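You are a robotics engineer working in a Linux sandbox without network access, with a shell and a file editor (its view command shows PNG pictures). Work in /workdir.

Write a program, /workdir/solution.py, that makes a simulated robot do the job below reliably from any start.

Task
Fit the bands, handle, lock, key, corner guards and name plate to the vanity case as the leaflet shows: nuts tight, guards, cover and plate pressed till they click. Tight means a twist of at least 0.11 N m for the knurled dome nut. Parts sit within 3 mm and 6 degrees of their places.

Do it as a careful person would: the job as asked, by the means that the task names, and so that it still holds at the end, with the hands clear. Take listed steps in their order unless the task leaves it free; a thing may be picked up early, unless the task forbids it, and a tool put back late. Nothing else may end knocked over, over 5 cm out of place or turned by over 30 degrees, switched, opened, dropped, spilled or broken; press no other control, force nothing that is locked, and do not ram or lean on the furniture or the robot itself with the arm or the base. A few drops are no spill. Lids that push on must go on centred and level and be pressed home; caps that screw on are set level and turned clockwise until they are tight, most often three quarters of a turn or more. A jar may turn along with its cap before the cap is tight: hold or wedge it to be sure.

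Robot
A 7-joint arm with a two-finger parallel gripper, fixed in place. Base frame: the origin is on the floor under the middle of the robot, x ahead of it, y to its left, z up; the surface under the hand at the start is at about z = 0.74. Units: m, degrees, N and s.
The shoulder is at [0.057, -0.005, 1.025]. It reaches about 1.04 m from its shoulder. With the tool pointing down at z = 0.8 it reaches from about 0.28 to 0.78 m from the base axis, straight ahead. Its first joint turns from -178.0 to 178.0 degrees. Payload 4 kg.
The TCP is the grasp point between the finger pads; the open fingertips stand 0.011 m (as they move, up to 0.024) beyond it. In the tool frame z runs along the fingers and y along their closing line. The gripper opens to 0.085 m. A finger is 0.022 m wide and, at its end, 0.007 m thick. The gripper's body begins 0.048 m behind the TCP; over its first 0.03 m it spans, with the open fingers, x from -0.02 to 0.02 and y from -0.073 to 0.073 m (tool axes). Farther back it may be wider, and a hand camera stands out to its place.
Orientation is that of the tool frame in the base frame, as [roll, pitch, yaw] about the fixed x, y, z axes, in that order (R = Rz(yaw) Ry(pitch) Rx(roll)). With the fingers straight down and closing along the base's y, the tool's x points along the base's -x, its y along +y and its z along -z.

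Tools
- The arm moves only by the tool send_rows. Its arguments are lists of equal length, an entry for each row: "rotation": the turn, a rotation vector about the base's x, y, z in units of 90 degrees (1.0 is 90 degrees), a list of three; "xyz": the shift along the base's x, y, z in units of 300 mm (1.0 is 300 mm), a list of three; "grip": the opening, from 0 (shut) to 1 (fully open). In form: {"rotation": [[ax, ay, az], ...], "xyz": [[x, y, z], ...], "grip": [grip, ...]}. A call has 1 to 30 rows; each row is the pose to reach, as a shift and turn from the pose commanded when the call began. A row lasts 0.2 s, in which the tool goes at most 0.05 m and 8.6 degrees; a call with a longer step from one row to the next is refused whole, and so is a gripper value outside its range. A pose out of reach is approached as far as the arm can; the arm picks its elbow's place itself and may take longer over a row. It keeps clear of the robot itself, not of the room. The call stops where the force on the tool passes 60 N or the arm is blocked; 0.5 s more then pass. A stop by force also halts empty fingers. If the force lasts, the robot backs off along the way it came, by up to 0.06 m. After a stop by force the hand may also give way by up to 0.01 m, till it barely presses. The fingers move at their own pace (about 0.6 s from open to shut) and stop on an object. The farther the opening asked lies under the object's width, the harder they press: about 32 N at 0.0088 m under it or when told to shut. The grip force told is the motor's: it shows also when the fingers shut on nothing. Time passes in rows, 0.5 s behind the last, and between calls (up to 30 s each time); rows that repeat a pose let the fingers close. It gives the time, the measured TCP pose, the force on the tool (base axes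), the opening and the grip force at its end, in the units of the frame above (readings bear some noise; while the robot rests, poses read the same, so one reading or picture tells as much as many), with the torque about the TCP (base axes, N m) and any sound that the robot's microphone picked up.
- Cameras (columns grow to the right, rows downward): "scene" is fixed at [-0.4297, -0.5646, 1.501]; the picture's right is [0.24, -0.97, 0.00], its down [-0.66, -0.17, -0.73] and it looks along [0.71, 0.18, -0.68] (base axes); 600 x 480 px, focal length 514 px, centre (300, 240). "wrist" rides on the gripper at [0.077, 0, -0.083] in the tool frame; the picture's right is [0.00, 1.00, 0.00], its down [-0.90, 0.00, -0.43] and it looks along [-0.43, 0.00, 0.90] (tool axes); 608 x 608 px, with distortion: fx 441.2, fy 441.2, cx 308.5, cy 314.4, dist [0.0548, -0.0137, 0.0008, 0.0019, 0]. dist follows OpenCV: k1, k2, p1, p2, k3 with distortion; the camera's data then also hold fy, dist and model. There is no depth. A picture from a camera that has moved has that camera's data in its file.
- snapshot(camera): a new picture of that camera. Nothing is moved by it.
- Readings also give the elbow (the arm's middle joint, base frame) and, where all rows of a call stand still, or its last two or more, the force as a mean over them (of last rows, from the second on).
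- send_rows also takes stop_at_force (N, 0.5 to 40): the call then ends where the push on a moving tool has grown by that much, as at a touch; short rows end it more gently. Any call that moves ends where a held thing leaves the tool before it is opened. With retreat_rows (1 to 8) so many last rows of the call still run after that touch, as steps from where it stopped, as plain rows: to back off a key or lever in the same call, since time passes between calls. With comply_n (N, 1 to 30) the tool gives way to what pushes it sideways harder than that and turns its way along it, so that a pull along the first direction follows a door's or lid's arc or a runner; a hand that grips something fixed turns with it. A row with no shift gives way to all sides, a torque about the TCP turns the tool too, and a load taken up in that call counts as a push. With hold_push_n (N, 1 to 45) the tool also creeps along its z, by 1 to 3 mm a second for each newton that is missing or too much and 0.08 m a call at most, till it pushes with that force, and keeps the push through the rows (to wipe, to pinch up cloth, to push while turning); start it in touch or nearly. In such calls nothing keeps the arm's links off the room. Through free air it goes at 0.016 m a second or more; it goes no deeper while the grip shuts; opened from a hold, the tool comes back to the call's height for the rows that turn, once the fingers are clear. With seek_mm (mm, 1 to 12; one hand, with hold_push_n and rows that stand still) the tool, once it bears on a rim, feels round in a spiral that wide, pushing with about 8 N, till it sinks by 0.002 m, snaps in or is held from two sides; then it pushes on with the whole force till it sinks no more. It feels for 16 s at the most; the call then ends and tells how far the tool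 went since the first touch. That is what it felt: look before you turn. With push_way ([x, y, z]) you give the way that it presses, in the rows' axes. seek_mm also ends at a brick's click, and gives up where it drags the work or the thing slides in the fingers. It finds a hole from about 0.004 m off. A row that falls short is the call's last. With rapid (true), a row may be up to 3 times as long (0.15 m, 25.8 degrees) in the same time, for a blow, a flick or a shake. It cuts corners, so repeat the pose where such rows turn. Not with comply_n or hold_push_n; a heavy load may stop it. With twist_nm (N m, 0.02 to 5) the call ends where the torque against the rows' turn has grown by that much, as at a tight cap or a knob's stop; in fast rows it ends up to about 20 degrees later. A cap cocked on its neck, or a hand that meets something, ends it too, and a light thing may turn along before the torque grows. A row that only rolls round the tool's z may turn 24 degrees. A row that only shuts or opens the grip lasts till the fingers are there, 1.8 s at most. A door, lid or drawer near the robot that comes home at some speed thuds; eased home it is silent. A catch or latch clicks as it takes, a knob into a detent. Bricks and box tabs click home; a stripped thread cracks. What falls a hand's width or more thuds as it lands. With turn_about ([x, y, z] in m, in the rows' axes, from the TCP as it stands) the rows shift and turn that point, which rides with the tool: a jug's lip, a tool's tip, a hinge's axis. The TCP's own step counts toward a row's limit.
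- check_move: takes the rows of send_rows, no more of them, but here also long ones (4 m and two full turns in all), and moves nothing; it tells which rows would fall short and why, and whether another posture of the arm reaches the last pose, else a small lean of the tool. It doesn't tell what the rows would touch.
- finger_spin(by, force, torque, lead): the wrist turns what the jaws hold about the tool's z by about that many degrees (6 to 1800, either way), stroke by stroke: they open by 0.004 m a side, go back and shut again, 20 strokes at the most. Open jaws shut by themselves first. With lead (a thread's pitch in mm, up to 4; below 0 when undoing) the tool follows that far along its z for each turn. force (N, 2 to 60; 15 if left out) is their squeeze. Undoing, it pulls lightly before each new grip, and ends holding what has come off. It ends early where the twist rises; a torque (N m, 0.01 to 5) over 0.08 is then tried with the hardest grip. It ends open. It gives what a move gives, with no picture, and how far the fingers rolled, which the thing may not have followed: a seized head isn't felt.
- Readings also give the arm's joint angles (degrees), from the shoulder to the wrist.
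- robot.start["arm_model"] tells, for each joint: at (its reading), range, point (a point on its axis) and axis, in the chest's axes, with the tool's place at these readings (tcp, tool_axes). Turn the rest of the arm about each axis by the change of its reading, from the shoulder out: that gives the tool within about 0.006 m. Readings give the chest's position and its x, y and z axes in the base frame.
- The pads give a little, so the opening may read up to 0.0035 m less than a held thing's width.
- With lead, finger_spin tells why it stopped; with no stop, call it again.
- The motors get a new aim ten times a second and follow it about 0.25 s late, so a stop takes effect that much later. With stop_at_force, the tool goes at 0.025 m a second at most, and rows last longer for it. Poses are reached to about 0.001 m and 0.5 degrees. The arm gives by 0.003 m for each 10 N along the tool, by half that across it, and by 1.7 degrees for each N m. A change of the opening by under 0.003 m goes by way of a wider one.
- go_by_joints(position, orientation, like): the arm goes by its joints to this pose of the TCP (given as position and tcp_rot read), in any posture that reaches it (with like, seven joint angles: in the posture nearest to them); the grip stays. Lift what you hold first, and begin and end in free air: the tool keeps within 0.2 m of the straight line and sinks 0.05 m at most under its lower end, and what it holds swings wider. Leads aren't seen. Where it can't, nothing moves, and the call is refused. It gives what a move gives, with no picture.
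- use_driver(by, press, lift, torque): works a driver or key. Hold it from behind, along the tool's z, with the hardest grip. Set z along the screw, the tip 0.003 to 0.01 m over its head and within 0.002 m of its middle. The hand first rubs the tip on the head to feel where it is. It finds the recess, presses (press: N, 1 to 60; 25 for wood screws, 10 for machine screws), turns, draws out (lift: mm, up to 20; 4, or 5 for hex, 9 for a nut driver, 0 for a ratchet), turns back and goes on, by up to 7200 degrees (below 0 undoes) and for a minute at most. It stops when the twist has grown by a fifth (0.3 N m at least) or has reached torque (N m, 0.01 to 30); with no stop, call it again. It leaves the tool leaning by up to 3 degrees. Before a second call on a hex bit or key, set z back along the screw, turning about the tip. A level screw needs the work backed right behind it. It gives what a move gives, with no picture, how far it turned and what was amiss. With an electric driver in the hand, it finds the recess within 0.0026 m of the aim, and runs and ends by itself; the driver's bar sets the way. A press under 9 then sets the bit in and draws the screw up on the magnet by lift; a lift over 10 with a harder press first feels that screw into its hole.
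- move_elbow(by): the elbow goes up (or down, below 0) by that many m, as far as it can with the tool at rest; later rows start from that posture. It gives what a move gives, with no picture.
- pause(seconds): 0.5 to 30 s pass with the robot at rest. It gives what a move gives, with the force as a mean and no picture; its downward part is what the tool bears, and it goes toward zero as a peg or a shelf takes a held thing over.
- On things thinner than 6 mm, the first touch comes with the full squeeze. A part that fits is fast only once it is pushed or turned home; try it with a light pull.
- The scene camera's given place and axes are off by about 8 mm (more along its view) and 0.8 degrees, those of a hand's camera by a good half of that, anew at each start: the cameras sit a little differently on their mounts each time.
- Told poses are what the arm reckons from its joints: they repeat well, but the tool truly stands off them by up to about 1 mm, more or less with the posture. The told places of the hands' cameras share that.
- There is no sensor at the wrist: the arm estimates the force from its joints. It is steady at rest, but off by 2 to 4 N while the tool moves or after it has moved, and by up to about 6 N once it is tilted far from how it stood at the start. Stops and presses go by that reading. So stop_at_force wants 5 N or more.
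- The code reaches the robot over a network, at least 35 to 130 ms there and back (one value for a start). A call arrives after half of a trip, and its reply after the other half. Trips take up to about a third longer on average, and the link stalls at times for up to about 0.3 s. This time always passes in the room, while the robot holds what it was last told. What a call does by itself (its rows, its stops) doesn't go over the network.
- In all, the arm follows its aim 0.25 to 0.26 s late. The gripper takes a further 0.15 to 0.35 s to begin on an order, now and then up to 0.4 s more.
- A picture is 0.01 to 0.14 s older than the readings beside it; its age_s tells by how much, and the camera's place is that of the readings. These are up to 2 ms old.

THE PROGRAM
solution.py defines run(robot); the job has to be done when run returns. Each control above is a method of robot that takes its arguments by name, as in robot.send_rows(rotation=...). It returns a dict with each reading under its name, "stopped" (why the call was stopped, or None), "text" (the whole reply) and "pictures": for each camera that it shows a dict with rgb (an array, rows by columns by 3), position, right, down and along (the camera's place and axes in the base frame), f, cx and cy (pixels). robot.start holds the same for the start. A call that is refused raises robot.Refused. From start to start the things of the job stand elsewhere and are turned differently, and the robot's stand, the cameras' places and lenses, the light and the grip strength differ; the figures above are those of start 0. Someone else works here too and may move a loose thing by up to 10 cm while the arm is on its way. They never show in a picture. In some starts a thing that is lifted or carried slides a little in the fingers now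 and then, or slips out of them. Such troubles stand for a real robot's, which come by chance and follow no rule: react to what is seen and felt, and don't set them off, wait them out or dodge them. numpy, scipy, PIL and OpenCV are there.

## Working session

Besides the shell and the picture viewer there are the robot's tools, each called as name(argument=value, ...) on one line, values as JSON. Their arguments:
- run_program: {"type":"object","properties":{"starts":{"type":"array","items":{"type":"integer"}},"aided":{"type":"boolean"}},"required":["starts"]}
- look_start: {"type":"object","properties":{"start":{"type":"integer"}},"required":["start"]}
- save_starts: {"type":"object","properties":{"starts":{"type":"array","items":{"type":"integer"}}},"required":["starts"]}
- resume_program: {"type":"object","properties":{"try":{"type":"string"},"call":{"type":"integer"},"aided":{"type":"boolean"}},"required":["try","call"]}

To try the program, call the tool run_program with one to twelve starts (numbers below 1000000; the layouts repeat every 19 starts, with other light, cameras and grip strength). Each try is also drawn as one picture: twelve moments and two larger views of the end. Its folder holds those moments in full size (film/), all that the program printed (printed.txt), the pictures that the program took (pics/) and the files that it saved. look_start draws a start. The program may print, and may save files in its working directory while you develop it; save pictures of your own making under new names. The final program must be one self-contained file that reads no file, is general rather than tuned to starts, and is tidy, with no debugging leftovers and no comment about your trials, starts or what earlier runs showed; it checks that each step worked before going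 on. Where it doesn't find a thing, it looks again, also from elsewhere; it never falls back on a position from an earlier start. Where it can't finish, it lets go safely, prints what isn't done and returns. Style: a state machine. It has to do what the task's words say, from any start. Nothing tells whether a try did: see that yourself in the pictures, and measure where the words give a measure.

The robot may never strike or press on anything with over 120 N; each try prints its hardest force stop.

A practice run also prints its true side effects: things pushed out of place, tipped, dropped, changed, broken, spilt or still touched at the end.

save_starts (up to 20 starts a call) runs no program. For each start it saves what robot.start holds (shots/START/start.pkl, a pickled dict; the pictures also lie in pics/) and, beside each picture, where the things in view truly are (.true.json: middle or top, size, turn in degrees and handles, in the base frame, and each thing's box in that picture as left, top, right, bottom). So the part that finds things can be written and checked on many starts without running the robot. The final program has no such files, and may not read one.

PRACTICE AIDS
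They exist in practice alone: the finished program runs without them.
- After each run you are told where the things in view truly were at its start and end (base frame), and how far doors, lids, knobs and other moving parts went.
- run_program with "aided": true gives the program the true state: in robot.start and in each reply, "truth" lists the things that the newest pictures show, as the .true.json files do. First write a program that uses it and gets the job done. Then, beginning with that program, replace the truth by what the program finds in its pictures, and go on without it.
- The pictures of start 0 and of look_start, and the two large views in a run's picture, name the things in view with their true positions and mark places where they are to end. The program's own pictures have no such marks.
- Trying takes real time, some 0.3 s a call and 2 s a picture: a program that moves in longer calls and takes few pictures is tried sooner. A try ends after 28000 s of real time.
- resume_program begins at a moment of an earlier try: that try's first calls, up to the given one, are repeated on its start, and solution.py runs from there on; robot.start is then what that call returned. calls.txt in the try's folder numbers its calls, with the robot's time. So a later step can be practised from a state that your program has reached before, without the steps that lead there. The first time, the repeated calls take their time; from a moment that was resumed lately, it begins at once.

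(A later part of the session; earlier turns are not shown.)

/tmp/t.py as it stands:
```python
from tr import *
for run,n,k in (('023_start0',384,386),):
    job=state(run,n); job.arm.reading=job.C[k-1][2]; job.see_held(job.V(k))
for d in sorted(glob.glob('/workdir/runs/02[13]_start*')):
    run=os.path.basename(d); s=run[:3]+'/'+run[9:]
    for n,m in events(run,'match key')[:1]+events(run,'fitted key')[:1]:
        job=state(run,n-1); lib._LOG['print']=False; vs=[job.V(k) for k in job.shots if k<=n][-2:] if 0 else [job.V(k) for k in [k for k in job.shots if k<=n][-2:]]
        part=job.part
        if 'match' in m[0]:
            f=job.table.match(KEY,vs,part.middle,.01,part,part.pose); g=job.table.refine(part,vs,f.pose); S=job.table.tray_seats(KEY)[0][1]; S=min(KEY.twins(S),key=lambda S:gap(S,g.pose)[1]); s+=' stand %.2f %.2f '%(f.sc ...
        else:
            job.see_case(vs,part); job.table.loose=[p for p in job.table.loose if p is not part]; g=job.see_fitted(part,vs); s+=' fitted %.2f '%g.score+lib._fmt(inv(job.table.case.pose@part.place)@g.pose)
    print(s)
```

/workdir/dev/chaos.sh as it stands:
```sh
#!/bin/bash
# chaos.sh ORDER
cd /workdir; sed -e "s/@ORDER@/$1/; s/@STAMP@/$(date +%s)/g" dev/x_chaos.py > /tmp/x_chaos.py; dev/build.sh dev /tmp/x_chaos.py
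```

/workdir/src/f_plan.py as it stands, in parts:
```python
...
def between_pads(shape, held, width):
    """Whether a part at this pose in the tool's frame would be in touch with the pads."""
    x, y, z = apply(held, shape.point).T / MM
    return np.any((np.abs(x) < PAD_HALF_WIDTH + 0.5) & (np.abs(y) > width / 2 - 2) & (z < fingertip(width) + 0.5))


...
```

```bash
cd /workdir && cat src/g_find.py
```

```text
# ---------------------------------------------------------------- finding the things on the table

WOOD_TINT = np.array([0.23, 0.42])
CELL = 0.01
FLOOR_GRID = np.dstack(np.meshgrid(np.arange(-0.8, 1.3, CELL), np.arange(-1.2, 1.2, CELL), 0.0))


def colour_cast(views):
    """How far the camera's colours are off, judged by the trays."""
    wood = np.hstack([view.tints()[:2, view.material("wood") & view.open > 0] for view in views])
    return np.median(wood, axis=1) - WOOD_TINT if wood.size > 20000 else np.zeros(2)


def floor_map(views, material, z):
    """For each cell of a level, the pictures that show the material there less those that show another, over all."""
    votes = counts = 0
    for view in views:
        pixels = view.project(FLOOR_GRID + z * UP)
        seen = view.shows(pixels)
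        votes = votes + seen * (2.0 * view.shows(pixels, view.material(material)) - 1)
        counts = counts + seen
    return np.float32(votes / np.maximum(counts, 1))


def spot(views, material, level, inside, outside, count=1, facing=180):
    """Rough poses at which the inside points (mm) of a big thing show its material and the outside ones don't.

    The thing's x points away from the robot, to within facing degrees.
    """
    maps = {z: floor_map(views, material, level + z * MM) for z in {*inside[:, 2], *outside[:, 2]}}
    maps = {z: np.where(votes == 0, 0.2, (votes + 1) / 2) for z, votes in maps.items()}
    spins = np.arange(0, 360, 4)
    scores = np.zeros((len(spins), *FLOOR_GRID.shape[:2]), np.float32)
    for score, spin in zip(scores, spins):
        for points, weight in ((inside, 1.0), (outside, -0.6)):
            for (x, y, _), z in zip(np.round(apply(turn("z", spin), points) * MM / CELL).astype(int), points[:, 2]):
                score += np.roll(maps[z], (-y, -x), (0, 1)) * (weight / len(points))
        score[np.abs(wrap(heading((FLOOR_GRID - SHOULDER).T).T - spin)) > facing] = -1
    found = []
    for _ in range(count):
        k, row, column = np.unravel_index(scores.argmax(), scores.shape)
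        found.append(Fit(shift(*FLOOR_GRID[row, column, :2], level) @ turn("z", spins[k]), scores.max()))
        scores[:, np.linalg.norm(FLOOR_GRID - FLOOR_GRID[row, column], axis=2) < 0.24] = -1
    return found


def spot_oblong(views, material, level, length, width, count=1):
    steps = np.linspace(-1, 1, 5)
    lattice = np.array([[a, b, 0] for a in steps for b in steps])
    rim = lattice[np.abs(lattice).max(axis=1) == 1]
    return spot(views, material, level, lattice * (length / 2 - 10, width / 2 - 10, 0),
                rim * (length / 2 + 10, width / 2 + 10, 0), count)


def best_views(shape, T, views, count):
    """The pictures that show the most of a thing."""
    lengths = [view.outline(shape, T)[3].sum() for view in views]
    return [views[i] for i in np.argsort(lengths)[::-1][:count] if lengths[i] > 0.3 * max(lengths)]


def home_in(shape, views, guesses, radius, sigma, slack=5):
    """The best fit of a big thing that is within the radius of one of the guesses."""
    views = best_views(shape, guesses[0], views, 3)
    starts = search(shape, views[0], guesses, radius, slack) if views else []
    fits = [fit(shape, views, start.pose, sigma, (12, 8, 8, 5, 3, 2)) for start in starts]
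    return max(fits, key=lambda f: f.score, default=Fit(guesses[0]))


def find_case(views, table):
    rough, = spot_oblong(views, "red", table + CASE_SIZE[2] * MM, *CASE_SIZE[:2])
    guesses = [rough.pose @ turn("z", a + b) for a in (0, 180) for b in range(-12, 13, 2)]
    return home_in(CASE, views, guesses, 0.04, leeway(10, 10, 0.5, 3))


def find_leaflet(views, table):
    def on_board(places):
        return apply(LEAFLET_LEAN, [(0, y, z) for y, z in places]).round()

    heights = (10, 60, 120, 180, 240)
    inside = on_board(itertools.product(np.linspace(-200, 200, 13), heights))
    outside = np.vstack([on_board(itertools.product((-230, 230), heights)), [(-20, y, 0) for y in range(-200, 201, 50)]])
    rough, = spot(views, "print", table, inside, outside, facing=70)
    traced = [view.traced(view.material("print")) for view in views]
    guesses = [rough.pose @ turn("z", a) for a in range(-10, 11, 2)]
    found = home_in(LEAFLET, traced, guesses, 0.04, leeway(20, 0.3, 0.05, 3), 9)
    dbg("leaflet", rough, found)  #DBG
    return [Thing(LEAFLET_STAND, found.pose if found.score > 0.3 else rough.pose)] if rough.score > 0.4 else []


def find_trays(views, table):
    trays = []
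    for rough in spot_oblong(views, "wood", table + 9 * MM, *np.ptp(BOARD, axis=0)[:2], count=2):
        guesses = [moved(rough.pose, -9 * MM * UP) @ turn("z", a + b) for a in (0, 180) for b in range(-6, 7, 2)]
        fits = [(home_in(shape, views, guesses, 0.025, leeway(10, 0.5, 0.1, 3)), shape) for shape in (RAIL_TRAY, BLOCK_TRAY)]
        found, shape = max(fits, key=lambda item: item[0].score)
        if found.score > 0.4:
            trays.append(Thing(shape, found.pose))
    return trays


def hand_eye(views, cases):
    """How the hand's camera sits off its told place, and the case's pose, from the case as each picture has it."""
    seen = [inv(view.camera) @ T for view, T in zip(views, cases)]
    level = shift(*cases[0][:3, 3]) @ turn("z", heading(cases[0][:3, 0]))

    def misses(x):
        errors = [inv(level @ nudge(x[6:])) @ view.tool @ CAMERA_MOUNT @ nudge(x[:6]) @ C for view, C in zip(views, seen)]
        return np.r_[np.ravel([np.r_[E[:3, 3], rotvec(E)] / leeway(0.3, 0.3, 0.1, 0.05) for E in errors]),
                     x / np.r_[leeway(5, 8, 0.5, 0.5), leeway(50, 50, 0.15, 5)]]

    x = least_squares(misses, np.zeros(12), x_scale=1e-3, loss="soft_l1").x
    return nudge(x[:6]), level @ nudge(x[6:])


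def right_way_up(kind, views, found):
    """Of a fit and its overturned twin, the one that agrees with the label, the stitches or the bore that show."""
    view = max(views, key=lambda view: abs(unit(apply(inv(found.pose), view.eye))[2]))
    facing = unit(apply(inv(found.pose), view.eye))[2]
    if kind not in WAISTS or found.score < 0.4 or abs(facing) < 0.5:
        return found
    waist = shift(z=WAISTS[kind] * MM)
    twin = fit(kind.shape, views, found.pose @ waist @ turn("y", 180) @ inv(waist), leeway(2, 2, 3, 3))
    top, underside = (found, twin) if facing > 0 else (twin, found)
    if kind is BAND:
        top_shows = agreement(BAND_STITCHES, views, top.pose)[0] > 0.33
    elif kind is NUT:
        top_shows = agreement(NUT_BORE, views, underside.pose)[0] < 0.6
    else:
        label = view.cover_of([apply(found.pose, slab(30, 8, 3, 4) * MM)]) & view.open > 0
        top_shows = np.median(view.tints()[1, label]) < 0.55 if label.any() else facing > 0
    return top if top_shows else underside


@dataclass(eq=False)
class Part(Thing):
    kind: Kind = None
    score: float = 0.0
    failed: list = field(default_factory=list)      # the grasps that have not worked
    place: np.ndarray = None                        # its seat in the case's frame
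    fallen: bool = False                            # whether it may lie in any way and on anything
    shifts: int = 0                                 # how often it has been moved so as to be taken anew
    turned_by: Grasp = None                         # the grasp with which it has just been set aside


@dataclass
class Blot:
    """A patch of one material in a picture."""
    view: View
    pixels: tuple
    place: np.ndarray
    size: float
    area: float     # mm squared

    def lies_on(self, things):
        return self.view.cover_of([solid for thing in things for solid in thing.solids])[self.pixels].mean() > 0.2


class Table:
    """What is known of the things on the table."""

    def __init__(self, case):
        self.case = Thing(CASE_BODY, case)
        self.level = case[2, 3] - CASE_SIZE[2] * MM
        self.trays, self.loose, self.fitted = [], [], []
        self.fixtures = [Thing(ROBOT_STAND, shift(*SHOULDER))]
        self.bare = None
        self.mirages = []       # parts that a closer look has not borne out

    def standing(self, T):
        """The pose next to T in which the case stands level on the table."""
        return shift(*T[:2, 3], self.level + CASE_SIZE[2] * MM) @ turn("z", heading(T[:3, 0]))

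    def mounted(self, without=None):
        return [Thing(part.shape, self.case.pose @ part.pose) for part in self.fitted if part is not without]

    def room(self, without=None):
        things = [self.case, *self.fixtures, *self.trays, *self.loose, *self.mounted(without)]
        return Room(self.level, [thing for thing in things if thing is not without])

    def unblocked(self, views, middle, radius, without=None):
        """The pictures that face a place, with all that may stand before it as screens."""
        things = [t for t in (self.case, *self.fixtures, *self.loose, *self.mounted()) if t is not without]
        things += [Thing(KEY_RACK, tray.pose) for tray in self.trays if tray.shape is BLOCK_TRAY]
        return [view.screened(screens(things, view.eye, middle, radius)) for view in views
                if view.shows(view.project(middle + ring(radius / 2, 0, sides=6))).any()]

    def ground(self, places):
        """The heights of what things at these places would lie on."""
        feet, height = places * (1, 1, 0) + (self.level + 4 * MM) * UP, 0
        for thing, top in ((self.case, CASE_SIZE[2]), *((tray, 9) for tray in self.trays)):
            height = np.maximum(height, top * (depth_outside(thing.planes[0], feet) < 0))
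        return self.level + height * MM

    def overlap(self, kind, T, without):
        """How deep (mm) a part at T would be in the table or in other things."""
        corners, cores = apply(T, kind.shape.corners), apply(T, kind.shape.cores)
        depths = [self.level - corners[:, 2].min()]
        depths += [-depth_outside(thing.planes[0], corners).min() for thing in (self.case, *self.fixtures)]
        for part, thing in zip(self.loose + self.fitted, self.loose + self.mounted()):
            mistakable = part in self.fitted or part.kind.material == kind.material
            if mistakable and part is not without and part.kind is not HOLDERS.get(kind):
                depths += [0.02 for planes in thing.planes if depth_outside(planes, cores).min() < -0.5 * MM]
        return max(depths) / MM

    def merit(self, kind, views, found):
        """How well a fit explains the pictures: by its edges, and by filling a patch of its material."""
        fill, overlap = [], []
        for view in views:
            cover = view.cover_of([apply(found.pose, solid) for solid in kind.shape.solids]) & view.open
            patch = view.material(kind.material)
            both = np.count_nonzero(cover & patch)
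            around = cv2.dilate(cover, np.ones((15, 15), np.uint8)) & patch
            fill.append(both / (np.count_nonzero(cover) + 1))
            overlap.append(both / (np.count_nonzero(cover | around) + 1))
        return (2 * found.score + max(overlap)) / 3 * min(max(fill) / 0.6, 1)

    def best_fit(self, kind, views, starts, without, by_edges):
        """The best of the fits from these poses; by_edges tells whether they will do without the right colour."""
        fits = [right_way_up(kind, views, fit(kind.shape, views, T, leeway(6, 6, 6, 8), (10, 8, 5, 3, 2))) for T in starts]
        longest = max([found.score * found.length for found in fits] + [1])
        for found in fits:
            unusual = lean(found.pose[:3, 2]) > kind.rests[0][0] + 35
            found.raw = found.score  #DBG
            found.score = (max(self.merit(kind, views, found), by_edges * (found.score + kind.faintness - 0.2))
                           - 0.25 * (1 - found.score * found.length / longest) - 0.02 * unusual
                           - max(self.overlap(kind, found.pose, without) - 4, 0) / 30)
        self.last_fits = fits  #DBG
        return max(fits, key=lambda f: f.score, default=Fit(np.eye(4)))

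    def alike(self, kind, place, radius, without):
        """The known parts near a place that are of the same material as a kind."""
        return [thing for part, thing in zip(self.loose + self.fitted, self.loose + self.mounted())
                if part.kind.material == kind.material and part is not without
                and np.linalg.norm(thing.middle - place) < radius + thing.shape.radius]

    def match(self, kind, views, place, radius, without=None, hint=None, lead=None):
        """The best fit of a kind of part that lies as the hint has it, or at rest within the radius of a place."""
        views = self.unblocked(views, place, kind.shape.radius + radius, without)
        foot = shift(*place[:2], self.ground(place))
        views = best_views(kind.shape, foot @ kind.lying(0, 0) if hint is None else hint, views, 3)
        if not views:
            return Fit(foot)
        lead = lead or views[0]
        step = min(15, round(0.3 / kind.shape.radius))
        slack = 2 * round(0.0016 * lead.scale(place)) + 1
        alike = self.alike(kind, place, radius + kind.shape.radius, without)
        unexplained = lead.open & ~lead.halo_of([solid for thing in alike for solid in thing.solids]) if alike else None
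        starts = [] if hint is None else [hint]
        for rests, count in ((kind.rests[:1], 2), (kind.rests[1:], 3)):
            guesses = [foot @ turn("z", a) @ kind.lying(tilt, side) for tilt, side in rests
                       for a in range(0, 360 if tilt % 180 else int(kind.symmetry) or 1, step)]
            starts += [start.pose for start in search(kind.shape, lead, guesses, radius, slack, count, unexplained)]
        return self.best_fit(kind, views, starts, without, hint is not None)

    def ransack(self, kind, views, place, radius, hints=(), without=None):
        """The best fit of a kind of part within the radius of a place, however it lies and whatever it lies on."""
        shape, room = kind.shape, self.room(without)
        views = self.unblocked(views, place, shape.radius + radius, without)
        step = max(0.0014, shape.radius / 40)
        columns = np.dstack(np.meshgrid(*[np.arange(-radius, radius, step)] * 2, 0.0)).reshape(-1, 3)
        columns = columns[np.linalg.norm(columns, axis=1) < radius] + place * (1, 1, 0)
        places = (columns + np.arange(self.level + MM, self.level + 0.15, 2 * step)[:, None, None] * UP).reshape(-1, 3)
        rise = places[:, 2] - self.ground(places)
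        propped = cKDTree(room.points).query(places, distance_upper_bound=shape.radius + 0.003)[0] < 1
        places = places[(rise > 0) & (propped | (rise < np.median(np.ptp(shape.corners, axis=0)) / 2 + 0.012))]
        if not views:
            return Fit(shift(*place))
        bare = [view.without_edges_of([*room.things, Thing(CASE, self.case.pose)]) for view in views]
        loose = [solid for part in self.loose if part is not without for solid in part.solids]
        patches = [view.material(kind.material) & ~view.halo_of(loose) & (kind is not KEY) for view in views]
        starts = [start.pose for start in hunt(shape, bare, patches, kind.attitudes(), places, self.level, 16)]
        starts += [T for T in hints if np.linalg.norm((apply(T, shape.middle) - place)[:2]) < radius]
        return self.best_fit(kind, bare if kind is KEY else views, starts, without, kind is KEY)

    def refine(self, part, views, guess):
        """The pose of a loose part, taken to lie flat unless the pictures speak against it."""
        views = self.unblocked(views, part.middle, part.shape.radius, part)
        guesses = [guess @ shift(y=y * MM) for y in {KEY: (0, -2, 2), BAND: (0, -4, 4, -8, 8)}.get(part.kind, [0])]
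        free = max((fit(part.shape, views, T, leeway(2, 2, 4, 4), (5, 3, 2, 2)) for T in guesses), key=lambda f: f.score)
        up = free.pose[:3, :3] @ max(part.kind.resting_ups, key=lambda up: up @ free.pose[2, :3])
        middle = shift(*apply(free.pose, part.shape.middle))
        level = middle @ righting(up) @ inv(middle) @ free.pose
        flat = fit(part.shape, views, level, leeway(2, 2, 0.02, 4), (4, 3, 2))
        foot = min(apply(flat.pose, part.shape.corners), key=itemgetter(2))
        rise = foot[2] - self.ground(foot)
        options = [(free.score, free), (flat.score + 0.03 * (lean(up) < 10), flat)]
        if rise < 0 or rise < 4 * MM and np.ptp(apply(flat.pose, part.shape.corners)[:, 2]) < 5 * MM:
            grounded = fit(part.shape, views, moved(flat.pose, -rise * UP), leeway(2, 0.01, 0.02, 4), (4, 3, 2))
            options.append((grounded.score + 0.06, grounded))
        dbg("refine", *[option[1] for option in options])  #DBG
        shot(views[0], [(part.shape, free.pose)], "refine")  #DBG
        return max(options, key=itemgetter(0))[1]

    def blots(self, views, material):
        """The patches of a material that no known thing accounts for."""
        known = [solid for thing in (*self.fixtures, *self.loose, *self.mounted()) for solid in thing.solids]
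        known += [apply(self.case.pose, solid) for solid in CASE_TRIM]
        found = []
        for view in views:
            ahead = [solid for solid in known if apply(inv(view.camera), solid)[:, 2].max() > 0.05]
            mask = view.material(material) & ~view.halo_of(ahead)
            count, labels, stats, centres = cv2.connectedComponentsWithStats(mask)
            for k in range(1, count):
                place = view.on_level(centres[k], self.case.pose[2, 3] + 0.008)
                if self.ground(place) < self.level + 0.05:
                    place = view.on_level(centres[k], self.level + 0.015)
                scale = np.linalg.norm(place - view.eye) / view.focal[0]
                size, area = np.hypot(*stats[k, 2:4]) * scale, stats[k, 4] * (scale / MM) ** 2
                if area > 90 and size < 0.35 and self.over_table(place):
                    cut = np.any(cv2.dilate(np.uint8(labels == k), None) > view.open)
                    found.append((scale + cut, Blot(view, np.nonzero(labels == k), place, size, area)))
        return [blot for _, blot in sorted(found, key=cost_of)]

    def outlying(self, places, wings=0.0):
        """How far places are outside the area between the case, the trays and the leaflet, drawn out by wings."""
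        standing = np.vstack([apply(t.pose, t.shape.corners) for t in (self.case, *self.trays, *self.fixtures[1:])])
        along = wings * unit(self.trays[0].middle - self.trays[-1].middle) if self.trays else 0
        rim = ConvexHull(np.vstack([standing + along, standing - along])[:, :2]).equations
        return (places[..., :2] @ rim[:, :2].T + rim[:, 2]).max(axis=-1)

    def over_table(self, place):
        near = np.linalg.norm(FLOOR_GRID[..., :2] - place[:2], axis=2) < 0.05
        within_reach = np.linalg.norm((place - SHOULDER)[:2]) < 1.0
        return within_reach and (self.outlying(place) < 0.01 or self.bare[near].mean() > 0.15)

    def free_spots(self, part):
        """A few places within easy reach where there is room for the part and the hand, with their costs."""
        inland = cv2.erode(np.uint8(self.bare), np.ones((9, 9), np.uint8)) > 0
        for tray in self.trays:
            inland |= depth_outside(tray.planes[0], FLOOR_GRID + (self.level + 4 * MM) * UP) < 0
        inland &= self.outlying(FLOOR_GRID, 0.2) < -0.03
        cells = FLOOR_GRID[inland] + (self.level + 4 * MM) * UP
        points = self.room(part).points
        space = cKDTree(points[:, :2]).query(cells[:, :2])[0] - min(part.shape.radius, 0.045)
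        walls = cKDTree(points[points[:, 2] > self.level + 0.06, :2]).query(cells[:, :2])[0]
        for thing in (self.case, *self.fixtures):
            space[depth_outside(thing.planes[0], cells) < 0] = 0
        reach = np.linalg.norm((cells - SHOULDER)[:, :2], axis=1)
        cost = ((reach - 0.5) / 0.16) ** 2 + 0.02 / np.maximum(space, 1e-4) + (0.07 / (walls + 1e-4)) ** 2
        spots = []
        while len(spots) < 4 and cost.min(initial=9) < 5:
            cell = cells[cost.argmin()]
            spots.append((np.r_[cell[:2], self.ground(cell)], cost.min()))
            cost[np.linalg.norm(cells - cell, axis=1) < 0.09] = 9
        return spots

    def shifts_for(self, part):
        """The shifts that take a part neither up a step nor toward the table's edge."""
        shifts = np.vstack([ring(radius, 0, sides=18) for radius in (0.02, 0.04, 0.07)])
        return shifts[(self.ground(part.middle + shifts) <= self.ground(part.middle))
                      & (self.outlying(part.middle + shifts) < max(self.outlying(part.middle), -0.02))]

    def missing(self, kind):
        return (sum(k is kind for k, _ in LEAFLET_STEPS)
                - sum(part.kind is kind for part in self.loose + self.fitted))

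    def look_on_trays(self, views):
        """Add the parts that stand in places of their own on a tray."""
        for kind in TRAY_SEATS:
            for tray, place in self.tray_seats(kind):
                found = fit(kind.shape, [view.screened(tray.planes) for view in views], place, leeway(1.5, 0.5, 2, 2), (4, 3, 2))
                if found.score + kind.faintness > RECOGNISED and found.length > 40:
                    self.admit(Part(kind.shape, found.pose, kind, found.score + kind.faintness))

    def tray_seats(self, kind):
        return [(tray, tray.pose @ TRAY_SEATS[kind]) for tray in self.trays if tray.shape is BLOCK_TRAY and kind in TRAY_SEATS]

    def likely_places(self, kind, views):
        """Where blots of a kind's material lie, those most like it in size first, and how far off it may be."""
        places = []
        for blot in sorted(self.blots(views, kind.material), key=lambda blot: abs(np.log(blot.size / kind.shape.radius / 2))):
            if all(np.linalg.norm(blot.place - place) > radius + kind.shape.radius / 2 for place, radius in places):
                places.append((blot.place, min(abs(blot.size / 2 - kind.shape.radius) + 0.025, 0.065)))
        return places

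    def seek(self, kind, views, place, hints):
        """Add the likeliest part of a kind that is not yet known, from close pictures of a place."""
        hints = [*hints, *(T for _, T in self.tray_seats(kind))]
        near = [(other, radius) for other, radius in self.likely_places(kind, views)
                if 0.05 < np.linalg.norm((other - place)[:2]) < 0.25]
        parts = []
        for middle, radius in [(place, 0.065), *near[:3]]:
            if all(part.score < 0.7 for part in parts):
                found = self.ransack(kind, views, middle, radius, hints)
                dbg("ransack", kind.name, found)  #DBG
                parts.append(Part(kind.shape, found.pose, kind, found.score))
        for part in sorted(parts, key=lambda part: -part.score):
            if part.score > RECOGNISED and self.admit(part):
                break

    def take_stock(self, views):
        """Add the parts that show in the pictures and are not yet known."""
        for material in ("brass", "dark", "leather", "steel", "label"):
            kinds = [kind for kind in dict.fromkeys(k for k, _ in LEAFLET_STEPS[len(self.fitted):]) if kind.material == material]
            if any(self.missing(kind) > 0 for kind in kinds):
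                tried = []
                while self.recognise(views, kinds, self.blots(views, material), tried):
                    pass
        self.loose.sort(key=lambda part: part.score)
        for part in list(self.loose):
            if self.missing(part.kind) < 0:
                self.loose.remove(part)

    def recognise(self, views, kinds, blots, tried):
        """Add the parts that the blots turn out to be, and note the places of the other blots as tried."""
        new = []
        for blot in blots:
            if blot.lies_on(new) or sum(np.linalg.norm(blot.place - place) < 0.02 for place in tried) > 1:
                continue
            fits = [(self.match(kind, views, blot.place, min(abs(blot.size / 2 - kind.shape.radius) + 0.015, 0.08),
                                lead=blot.view), kind)
                    for kind in kinds if blot.area > 0.12 * (kind.shape.radius / MM) ** 2]
            found, kind = max(fits, key=lambda item: item[0].score, default=(Fit(None), None))
            if found.score > RECOGNISED and self.admit(Part(kind.shape, found.pose, kind, found.score)):
                new.append(self.loose[-1])
            else:
                tried.append(blot.place)
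        return new

    def admit(self, part):
        """Add a part, unless another is there already or closer looks have spoken against it."""
        def near(other):
            return np.linalg.norm(other.middle - part.middle) < 0.012

        doubts = sum(near(other) and other.kind is part.kind for other in self.mirages)
        if any(map(near, self.loose)) or doubts and part.score < RECOGNISED + 0.12 * doubts:
            return False
        self.loose.append(part)
        return True


RECOGNISED = 0.5
```

```bash
cd /workdir && sed -i 's|(np.abs(y) > width / 2 - 2)|(np.abs(y) > width / 2 - 0.7)|' src/f_plan.py && (./py /tmp/t.py 2>&1 | head -3 | cut -c1-250); dev/chaos.sh BLBHL
```

```text
0 0s held Fit(0.85 241 [395.8 -450.3 887.5 y-46.8 t12.5]) [0.15 0.17 5.92 | 0.1 12.4 -0.1] alt 0.772 0.753 0.937
0 0s SLID key
021/10
2631 solution.py
```

run_program(starts=[1,3,4,9,17], aided=true)

```text
start 1: the program ran to its end; ended at 1091 s after 540 calls; force stops 0; side effects: none; picture: runs/024_start1/film.png
truly, at the start (base frame, m): red vanity case middle [0.451, -0.451, 0.794], turned -135.0 degrees; tan leather band middle [0.699, -0.07, 0.76], turned -131.0 degrees; tan leather band middle [0.659, -0.115, 0.76], turned -131.0 degrees; tan leather handle middle [0.294, -0.24, 0.764], turned -20.0 degrees; brass handle bridge middle [0.765, -0.308, 0.755], turned 67.0 degrees; brass handle bridge middle [0.531, -0.127, 0.756], turned -114.0 degrees; steel lock barrel middle [0.006, -0.735, 0.75], turned -77.0 degrees; small case key middle [0.07, -0.621, 0.767], turned -135.0 degrees; steel handle saddle middle [0.765, -0.201, 0.762], turned -131.0 degrees; steel handle saddle middle [0.801, -0.159, 0.762], turned -131.0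 degrees; brass corner guard middle [0.21, -0.417, 0.749], turned -165.0 degrees; brass corner guard middle [0.19, -0.544, 0.758], turned 123.0 degrees; knurled dome nut middle [0.253, -0.382, 0.748], turned -157.0 degrees; knurled dome nut middle [0.354, -0.809, 0.748], turned 77.0 degrees; knurled dome nut middle [-0.051, -0.627, 0.748], turned 147.0 degrees; knurled dome nut middle [0.064, -0.584, 0.757], turned 48.0 degrees
truly, at the end (base frame, m): red vanity case middle [0.451, -0.451, 0.794], turned -135.0 degrees; tan leather band middle [0.699, -0.07, 0.76], turned -131.0 degrees; tan leather band middle [0.659, -0.115, 0.76], turned -131.0 degrees; tan leather handle middle [0.294, -0.24, 0.764], turned -20.0 degrees; brass handle bridge middle [0.531, -0.127, 0.756], turned -114.0 degrees; steel lock barrel middle [0.412, -0.411, 0.835], turned -135.0 degrees; small case key middle [0.412, -0.412, 0.853], turned 45.0 degrees; steel handle saddle middle [0.765, -0.201, 0.762], turned -131.0 degrees; steel handle saddle middle [0.801, -0.159, 0.762], turned -131.0 degrees; brass corner guard middle [0.21, -0.417, 0.749], turned -165.0 degrees; brass corner guard middle [0.181, -0.537, 0.758], turned 120.0 degrees; knurled dome nut middle [0.253, -0.382, 0.748], turned -157.0 degrees; knurled dome nut middle [0.354, -0.809, 0.748], turned 77.0 degrees; knurled dome nut middle [-0.051, -0.627, 0.748], turned 147.0 degrees; knurled dome nut middle [0.064, -0.584, 0.757], turned 48.0 degrees; name plate middle [0.49, -0.489, 0.829], turned 45.0 degrees
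mode L 4

start 3: the program ran to its end; ended at 870 s after 467 calls; force stops 0; side effects: none; picture: runs/024_start3/film.png
truly, at the start (base frame, m): red vanity case middle [0.524, 0.002, 0.794], turned 10.0 degrees; tan leather band middle [0.387, 0.405, 0.76], turned -91.0 degrees; tan leather band middle [0.386, 0.345, 0.76], turned -91.0 degrees; tan leather handle middle [0.645, 0.259, 0.764], turned 77.0 degrees; brass handle bridge middle [0.458, 0.199, 0.76], turned -101.0 degrees; brass handle bridge middle [0.258, 0.199, 0.746], turned -175.0 degrees; steel lock barrel middle [0.382, -0.33, 0.759], turned -98.0 degrees; small case key middle [0.439, -0.34, 0.767], turned -90.0 degrees; steel handle saddle middle [0.522, 0.348, 0.762], turned -91.0 degrees; steel handle saddle middle [0.523, 0.403, 0.762], turned -91.0 degrees; brass corner guard middle [0.287, -0.231, 0.753], turned 128.0 degrees; brass corner guard middle [0.283, -0.026, 0.749], turned 144.0 degrees; knurled dome nut middle [0.325, -0.433, 0.748], turned -6.0 degrees; knurled dome nut middle [0.705, -0.191, 0.748], turned -74.0 degrees; knurled dome nut middle [0.527, -0.368, 0.757], turned 28.0 degrees; knurled dome nut middle [0.642, -0.163, 0.748], turned 146.0 degrees
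truly, at the end (base frame, m): red vanity case middle [0.524, 0.002, 0.794], turned 10.0 degrees; tan leather band middle [0.387, 0.405, 0.76], turned -91.0 degrees; tan leather band middle [0.386, 0.345, 0.76], turned -91.0 degrees; tan leather handle middle [0.645, 0.259, 0.764], turned 77.0 degrees; brass handle bridge middle [0.458, 0.199, 0.76], turned -101.0 degrees; brass handle bridge middle [0.258, 0.199, 0.746], turned -175.0 degrees; steel lock barrel middle [0.534, -0.053, 0.835], turned 10.0 degrees; small case key middle [0.533, -0.053, 0.853], turned -170.0 degrees; steel handle saddle middle [0.522, 0.348, 0.762], turned -91.0 degrees; steel handle saddle middle [0.523, 0.403, 0.762], turned -91.0 degrees; brass corner guard middle [0.287, -0.231, 0.753], turned 128.0 degrees; brass corner guard middle [0.283, -0.026, 0.749], turned 144.0 degrees; knurled dome nut middle [0.325, -0.433, 0.748], turned -6.0 degrees; knurled dome nut middle [0.705, -0.191, 0.748], turned -74.0 degrees; knurled dome nut middle [0.527, -0.368, 0.757], turned 28.0 degrees; knurled dome nut middle [0.642, -0.163, 0.748], turned 146.0 degrees
mode L 1

start 4: the program ran to its end; ended at 1487 s after 699 calls; force stops 0; side effects: vc seat was dropped, not set down; vc bridge was dropped, not set down; picture: runs/024_start4/film.png
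truly, at the start (base frame, m): red vanity case middle [0.428, -0.512, 0.794], turned -129.0 degrees; tan leather band middle [0.626, -0.059, 0.76], turned -136.0 degrees; tan leather band middle [0.583, -0.101, 0.76], turned -136.0 degrees; tan leather handle middle [0.674, -0.267, 0.774], turned -34.0 degrees; brass handle bridge middle [0.32, -0.186, 0.746], turned 169.0 degrees; brass handle bridge middle [0.434, -0.283, 0.746], turned 72.0 degrees; steel lock barrel middle [0.056, -0.838, 0.75], turned -78.0 degrees; small case key middle [0.025, -0.662, 0.767], turned -132.0 degrees; steel handle saddle middle [0.682, -0.195, 0.762], turned -136.0 degrees; steel handle saddle middle [0.721, -0.156, 0.762], turned -136.0 degrees; brass corner guard middle [0.266, -0.715, 0.749], turned 163.0 degrees; brass corner guard middle [0.215, -0.356, 0.749], turned -109.0 degrees; knurled dome nut middle [0.127, -0.69, 0.757], turned 130.0 degrees; knurled dome nut middle [0.191, -0.457, 0.748], turned -27.0 degrees; knurled dome nut middle [0.152, -0.756, 0.757], turned 104.0 degrees; knurled dome nut middle [0.257, -0.415, 0.748], turned 140.0 degrees
truly, at the end (base frame, m): red vanity case middle [0.43, -0.513, 0.794], turned -129.0 degrees; tan leather band middle [0.679, 0.071, 0.742], turned 47.0 degrees; tan leather band middle [0.473, -0.458, 0.827], turned -129.0 degrees; tan leather handle middle [0.674, -0.267, 0.774], turned -33.0 degrees; brass handle bridge middle [0.32, -0.186, 0.746], turned 169.0 degrees; brass handle bridge middle [0.475, -0.458, 0.843], turned 51.0 degrees; steel lock barrel middle [0.056, -0.838, 0.75], turned -78.0 degrees; small case key middle [0.024, -0.662, 0.767], turned -132.0 degrees; steel handle saddle middle [0.473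, -0.458, 0.833], turned -130.0 degrees; steel handle saddle middle [0.718, -0.158, 0.762], turned -130.0 degrees; brass corner guard middle [0.266, -0.715, 0.749], turned 163.0 degrees; brass corner guard middle [0.215, -0.356, 0.749], turned -109.0 degrees; knurled dome nut middle [0.127, -0.69, 0.757], turned 130.0 degrees; knurled dome nut middle [0.191, -0.457, 0.748], turned -27.0 degrees; knurled dome nut middle [0.152, -0.756, 0.757], turned 104.0 degrees; knurled dome nut middle [0.452, -0.441, 0.853], turned 168.0 degrees
mode B 2

start 9: the program ran to its end; ended at 1819 s after 572 calls; force stops 0; side effects: vc handle on the floor; picture: runs/024_start9/film.png
truly, at the start (base frame, m): red vanity case middle [0.458, 0.171, 0.794], turned 20.0 degrees; tan leather band middle [0.38, 0.62, 0.76], turned -89.0 degrees; tan leather band middle [0.381, 0.56, 0.76], turned -89.0 degrees; tan leather handle middle [0.626, 0.528, 0.764], turned -95.0 degrees; brass handle bridge middle [0.429, 0.339, 0.746], turned -102.0 degrees; brass handle bridge middle [0.598, 0.382, 0.746], turned 147.0 degrees; steel lock barrel middle [0.673, 0.241, 0.75], turned 96.0 degrees; small case key middle [0.425, -0.201, 0.767], turned -94.0 degrees; steel handle saddle middle [0.517, 0.567, 0.762], turned -89.0 degrees; steel handle saddle middle [0.516, 0.622, 0.762], turned -89.0 degrees; brass corner guard middle [0.374, -0.272, 0.75], turned 17.0 degrees; brass corner guard middle [0.547, -0.305, 0.756], turned -62.0 degrees; knurled dome nut middle [0.72, 0.027, 0.748], turned 167.0 degrees; knurled dome nut middle [0.322, -0.233, 0.757], turned -17.0 degrees; knurled dome nut middle [0.451, -0.278, 0.749], turned 128.0 degrees; knurled dome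 nut middle [0.439, -0.327, 0.748], turned 141.0 degrees
truly, at the end (base frame, m): red vanity case middle [0.458, 0.171, 0.794], turned 20.0 degrees; tan leather band middle [0.393, 0.147, 0.827], turned 20.0 degrees; tan leather band middle [0.523, 0.195, 0.827], turned -160.0 degrees; tan leather handle middle [0.209, -0.423, 0.008], turned -167.0 degrees; brass handle bridge middle [0.429, 0.339, 0.746], turned -102.0 degrees; brass handle bridge middle [0.598, 0.382, 0.746], turned 147.0 degrees; steel lock barrel middle [0.673, 0.241, 0.75], turned 96.0 degrees; steel handle saddle middle [0.392, 0.147, 0.833], turned -160.0 degrees; steel handle saddle middle [0.524, 0.196, 0.833], turned -159.0 degrees; brass corner guard middle [0.374, -0.272, 0.75], turned 17.0 degrees; knurled dome nut middle [0.72, 0.027, 0.748], turned 167.0 degrees; brass corner guard middle [0.28, -0.199, 0.756], turned -177.0 degrees; brass lock cover middle [0.691, -0.223, 0.747], turned -33.0 degrees; band and handle board middle [0.442, 0.532, 0.749], turned -89.0 degrees; leaflet middle [0.821, 0.275, 0.873], turned -88.0 degrees
mode H 3
Giving up: a handle is not to be seen.

start 17: the program ran to its end; ended at 895 s after 484 calls; force stops 0; side effects: none; picture: runs/024_start17/film.png
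truly, at the start (base frame, m): red vanity case middle [0.551, -0.003, 0.794], turned 15.0 degrees; tan leather band middle [0.416, 0.368, 0.76], turned -90.0 degrees; tan leather band middle [0.416, 0.308, 0.76], turned -90.0 degrees; tan leather handle middle [0.322, 0.148, 0.77], turned 79.0 degrees; brass handle bridge middle [0.657, 0.239, 0.746], turned -155.0 degrees; brass handle bridge middle [0.462, 0.45, 0.746], turned -61.0 degrees; steel lock barrel middle [0.485, -0.159, 0.75], turned 110.0 degrees; small case key middle [0.439, -0.44, 0.767], turned -90.0 degrees; steel handle saddle middle [0.552, 0.313, 0.762], turned -90.0 degrees; steel handle saddle middle [0.552, 0.368, 0.762], turned -90.0 degrees; brass corner guard middle [0.458, -0.4, 0.758], turned 4.0 degrees; brass corner guard middle [0.609, -0.525, 0.749], turned 149.0 degrees; knurled dome nut middle [0.537, -0.589, 0.748], turned 149.0 degrees; knurled dome nut middle [0.38, -0.158, 0.748], turned 73.0 degrees; knurled dome nut middle [0.531, -0.191, 0.748], turned 109.0 degrees; knurled dome nut middle [0.636, -0.15, 0.748], turned -1.0 degrees
truly, at the end (base frame, m): red vanity case middle [0.551, -0.003, 0.794], turned 15.0 degrees; tan leather band middle [0.484, -0.022, 0.827], turned 15.0 degrees; tan leather band middle [0.416, 0.309, 0.76], turned -90.0 degrees; tan leather handle middle [0.322, 0.148, 0.77], turned 79.0 degrees; brass handle bridge middle [0.484, -0.021, 0.843], turned -165.0 degrees; brass handle bridge middle [0.462, 0.45, 0.746], turned -61.0 degrees; steel lock barrel middle [0.485, -0.159, 0.75], turned 110.0 degrees; steel handle saddle middle [0.552, 0.313, 0.762], turned -90.0 degrees; steel handle saddle middle [0.484, -0.02, 0.833], turned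 15.0 degrees; brass corner guard middle [0.458, -0.4, 0.758], turned 4.0 degrees; brass corner guard middle [0.609, -0.525, 0.749], turned 149.0 degrees; knurled dome nut middle [0.537, -0.589, 0.748], turned 149.0 degrees; knurled dome nut middle [0.38, -0.158, 0.748], turned 73.0 degrees; knurled dome nut middle [0.491, -0.048, 0.853], turned -48.0 degrees; knurled dome nut middle [0.636, -0.15, 0.748], turned -1.0 degrees; name plate middle [0.505, -0.325, 0.761], turned -90.0 degrees
mode B 0
```

```bash
cd /workdir && python3 dev/story.py 024 | cut -c1-900
```

```text
#1 p12/12 
 BARREL:50 nw:66 nw:79 p18/5 aside:129 slip:134 p12/0 ready done:170 p24/6 
 PLATE:185 p24/0 ready 
 PLATE:220 p50/1 aside:245 p24/0 slip:269 p24/42 aside:292 p24/0 ready 
 PLATE:327 p24/0 ready done:364 p31/0 
 COVER:383 p31/0 ready 
 COVER:413 p31/11 ready done:447 p2/1 
 KEY:464 p22/35 aside:491 p22/71 ready done:538
#17 p28/0 
 BAND:50 p28/9 ready done:84 p28/0 
 BAND:104 p28/2 ready sought:136 done:140 p22/0 
 SADDLE:157 p22/6 ready done:195 p22/0 
 SADDLE:212 p78/0 ready done:248 p19/0 
 BRIDGE:263 p19/0 ready done:300 p19/0 
 BRIDGE:315 p19/0 ready done:352 p18/0 
 NUT:369 p18/0 ready 
 NUT:400 p18/38 aside:423 slip:425 p18/34 aside:449 p18/0 ready
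#3 p12/0 slip:48 p12/0 slip:70 p12/0 
 BARREL:95 p12/0 ready done:131 p24/0 
 PLATE:146 p24/0 ready 
 PLATE:178 p24/0 slip:205 p24/14 ready 
 PLATE:239 p24/0 ready done:270 p43/3 
 COVER:289 p31/42 aside:310 p31/0 ready 
 COVER:344 p43/12 ready sought:377 done:380 p2/0 
 KEY:397 p22/29 slip:423 p22/48 ready done:465
#4 p28/0 
 BAND:50 p28/2 aside:73 p28/42 aside:101 p28/59 aside:131 p28/71 aside:158 p28/29 aside:186 p28/0 aside:216 NOWAY:231 p28/0 ready sought:254 done:258 p28/0 
 BAND:275 p28/4 aside:300 p28/0 ready done:338 p22/0 
 SADDLE:353 p22/6 slip:376 p22/0 ready done:411 p22/0 
 SADDLE:428 p22/5 ready done:464 p19/0 
 BRIDGE:481 p19/0 ready done:517 p19/0 
 BRIDGE:533 p19/27 aside:556 slip:558 p20/23 aside:581 p19/0 ready done:616 p18/0 
 NUT:635 p18/0 ready 
 NUT:665 p18/0 ready
#9 p28/0 
 BAND:52 p28/7 ready done:91 p28/0 
 BAND:108 p28/2 ready done:141 p28/0 ready done:164 p22/12 ready done:191 p22/24 ready done:216 p14/16 
 HANDLE:231 p47/32 aside:254 p14/0 ready done:295 p14/0 
 HANDLE:310 p17/42 aside:335 nw:350 ns:408 ns:454 ns:506 ns:570 gave:571
```

```bash
cd /workdir && cat dev/G.sh; dev/G.sh 024/9 305 352 '' 230 | grep -v '^.*travel' | head -80
```

```text
#!/bin/bash
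# G.sh run/start a b pattern [width]
awk -v a=$2 -v b=$3 '$1>=a && $1<=b' /workdir/runs/${1/\//_start}/log.txt | grep -E "$4" | sed -E 's/^([0-9]+) [0-9]+s /\1 /; s/\.000//g' | cut -c1-${5:-140}
305    . send_rows 5 {'stop_at_force': 8} w25.6 F [0.  0.4 2.7] Mz 0.230 z887.9 q 22,27,0,102,0,50,-3 
305 at grasp [0.17 0.01 0.48 | -0.2 -0.1 -0.2]
306    . send_rows 1  w13.4 F [0.3 0.1 2.2] Mz 0.170 z888.1 q 22,27,0,102,0,50,-3 
306 SQUEEZE handle 14 15.951 0.003 10 13.400
307    . send_rows 7 {'stop_at_force': 8} w13.4 F [-1.3  1.9 -0.8] Mz -0.160 z918.4 q 22,24,-1,99,0,55,-3 
308    . send_rows 9  w13.4 F [-0.9 -1.   0.9] Mz -0.010 z945.9 q 37,55,0,36,0,88,-17 
309    . send_rows 4  w27.5 F [-0.3  0.9  0.4] Mz 0.140 z946.5 q 37,51,0,44,0,84,-16  heard=thud
310    . pause 0 {'seconds': 0.5} w27.5 F [-0.6  0.4 -0.1] Mz 0.080 z945.9 q 37,51,0,44,0,84,-16 
310 DROP handle [573.2 386.2 945.9 y20.1 t180.0]
310 SETBACK PICK handle chaos
310 == RECOVER handle
311    . pause 0 {'seconds': 0.5} w27.5 F [-0.8  1.  -0.2] Mz -0.020 z946.0 q 37,51,0,44,0,84,-16 
311 == CHOOSE handle
311 mem (256 2710) 00:56:56 273.339
311 == SEARCH handle
312    . send_rows 4  w27.5 F [ 0.3  0.5 -0.3] Mz 0.010 z1014.2 q 35,31,-4,72,2,60,-1 
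313    . send_rows 1  w85.1 F [ 0.2 -0.5  1.7] Mz -0.030 z1015.1 q 35,31,-4,72,2,60,-1 
315    . send_rows 8  w85.1 F [ 1.3 -0.5  0.7] Mz -0.090 z992.3 q 57,43,-3,57,27,77,15 
317    . send_rows 15  w85.1 F [0.6 0.3 0.2] Mz -0.030 z992.4 q 13,43,-5,57,-20,75,-18 
318 ransack handle Fit(0.79 1963 [515.6 420.4 763.7 y172.9 t114.0])
318 == INSPECT handle
319    . send_rows 6  w85.1 F [-0.5 -0.7  1.1] Mz 0.020 z901.1 q 38,35,0,86,-9,46,-36 
321    . send_rows 8  w85.1 F [0.6 0.6 1.1] Mz -0.080 z900.2 q 51,43,0,71,14,64,-15 
323    . send_rows 1  w85.1 F [1.3 0.4 0.5] Mz -0.010 z910.3 q 51,42,0,70,14,65,-15 
324    . go_by_joints 0  w85.1 F [-1.6  0.6 -0.2] Mz -0.170 z910.2 q 24,33,0,93,-37,45,-92 
325    . send_rows 1  w85.1 F [-0.8  0.1  0. ] Mz -0.020 z891.3 q 23,35,0,94,-38,42,-90 
326 match handle Fit(0.80 3129 [515.8 420.2 763.8 y173.0 t114.4])
326 refine Fit(0.79 3129 [515.8 420.2 763.8 y173.0 t114.4]) Fit(0.39 3007 [515.8 422.7 754.4 y172.0 t93.0]) Fit(0.36 3084 [516.1 422.6 758.5 y171.2 t93.0])
326 == PLAN handle
326 onward 0.391 [0.0 0.0 55.7 y0.0 t180.0] [310.2 -410.1 741.0 y-35.2 t0.5]
326 grasp handle 17 [44.2 -17.2 19.6 y-42.2 t106.8] 29 11.282 inf None [307.4 -405.3 770.4 y-33.7 t20.8]
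326 == PICK handle
327    . send_rows 1  w28.5 F [-0.7  0.   0.8] Mz -0.030 z891.5 q 23,35,0,94,-38,42,-90 
328    . send_rows 1  w28.5 F [-1.4  0.3  0.5] Mz -0.290 z909.6 q 24,34,0,93,-37,45,-92 
329    . go_by_joints 0  w28.5 F [-0.1  0.3 -0.4] Mz 0.130 z910.1 q 19,36,-2,99,-57,48,124 
330    . send_rows 4  w28.5 F [0.4 0.  0.4] Mz 0.200 z799.4 q 16,49,-7,102,-67,38,141 
331 refine Fit(0.71 3997 [515.7 420.1 763.7 y173.0 t114.4]) Fit(0.37 3842 [515.6 422.6 754.7 y172.0 t93.0]) Fit(0.35 3877 [515.3 421.9 758.5 y171.8 t93.0])
331 before grasp Fit(0.71 3997 [515.7 420.1 763.7 y173.0 t114.4]) (0.630 868.677)
332    . send_rows 1  w28.5 F [-0.4 -0.6 -0.2] Mz 0.080 z787.1 q 16,50,-8,101,-69,36,143 
333    . send_rows 5 {'stop_at_force': 8} w28.8 F [ 0.2 -1.   0.4] Mz 0.080 z774.2 q 17,52,-10,101,-70,34,144 
333 at grasp [0.27 -0.38 -0.18 | -0.1 -0.0 0.2]
334    . send_rows 1  w15.4 F [-2.4 -2.8  3.3] Mz -0.130 z774.3 q 17,52,-9,100,-70,34,143 
334 SQUEEZE handle 17 29.796 42.364 10 15.400
335    . send_rows 7 {'stop_at_force': 8} w15.4 F [ 0.   0.1 -1. ] Mz -0.080 z804.1 q 18,49,-8,101,-67,36,138 
335 == SET_ASIDE handle
336    . send_rows 6  w15.4 F [-0.6  0.1 -1.7] Mz -0.110 z970.4 q 23,31,0,94,-53,53,113 
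337    . go_by_joints 0  w15.4 F [1.1 0.6 0.7] Mz -0.230 z1039.8 q -85,53,0,59,-53,111,-9 
338    . send_rows 7  w15.4 F [0.3 0.2 1.4] Mz -0.090 z840.2 q -86,70,-2,62,-47,97,5 
339 held Fit(0.85 726 [305.6 -406.0 807.0 y-31.9 t19.8]) [-0.23 -0.29 -0.49 | -3.0 0.6 1.2] alt 0.915 0.995 0.928
340    . send_rows 1  w15.4 F [-0.5  0.4  1.2] Mz -0.290 z817.1 q -87,73,-3,62,-48,96,8 
341    . send_rows 14 {'stop_at_force': 5} w15.4 F [0.4 0.1 3.4] Mz -0.020 z802.1 q -87,75,-3,61,-47,96,8 in row 10: the force on the tool changed by as much as was ask
342    . send_rows 1  w22.1 F [ 0.  -0.1  0.6] Mz -0.250 z802.0 q -87,74,-3,61,-47,95,9 
343    . send_rows 3  w22.1 F [1.  0.6 0.5] Mz -0.300 z813.7 q -89,75,-3,56,-47,100,7 
343 == INSPECT handle
344    . send_rows 9  w22.1 F [-0.1  1.2 -1.3] Mz -0.100 z907.9 q -57,42,18,73,-20,80,-24  heard=thud
345    . send_rows 1  w84.8 F [ 0.1 -0.2  0.2] Mz -0.100 z907.9 q -57,42,18,73,-20,80,-24 
347    . send_rows 14  w84.8 F [-1.5 -0.7  0. ] Mz -0.070 z897.7 q -26,26,13,109,26,43,4 
349    . send_rows 8  w85.1 F [0.6 0.  0.3] Mz -0.080 z901.2 q -52,17,8,119,-6,27,6 
350 match handle Fit(-0.02 3110 [264.3 -395.7 782.4 y-111.1 t111.9])
350 SETBACK INSPECT handle the handle is not where it was
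350 == RECOVER handle
351    . pause 0 {'seconds': 0.5} w85.1 F [1.1 0.8 1.5] Mz -0.120 z901.3 q -52,17,8,119,-6,27,6 
351 == CHOOSE handle
351 mem (256 2848) 01:00:19 367.194
351 == SEARCH handle
352    . send_rows 2  w85.1 F [0.2 0.8 0.1] Mz -0.280 z935.5 q -51,13,9,116,-4,33,5 
```

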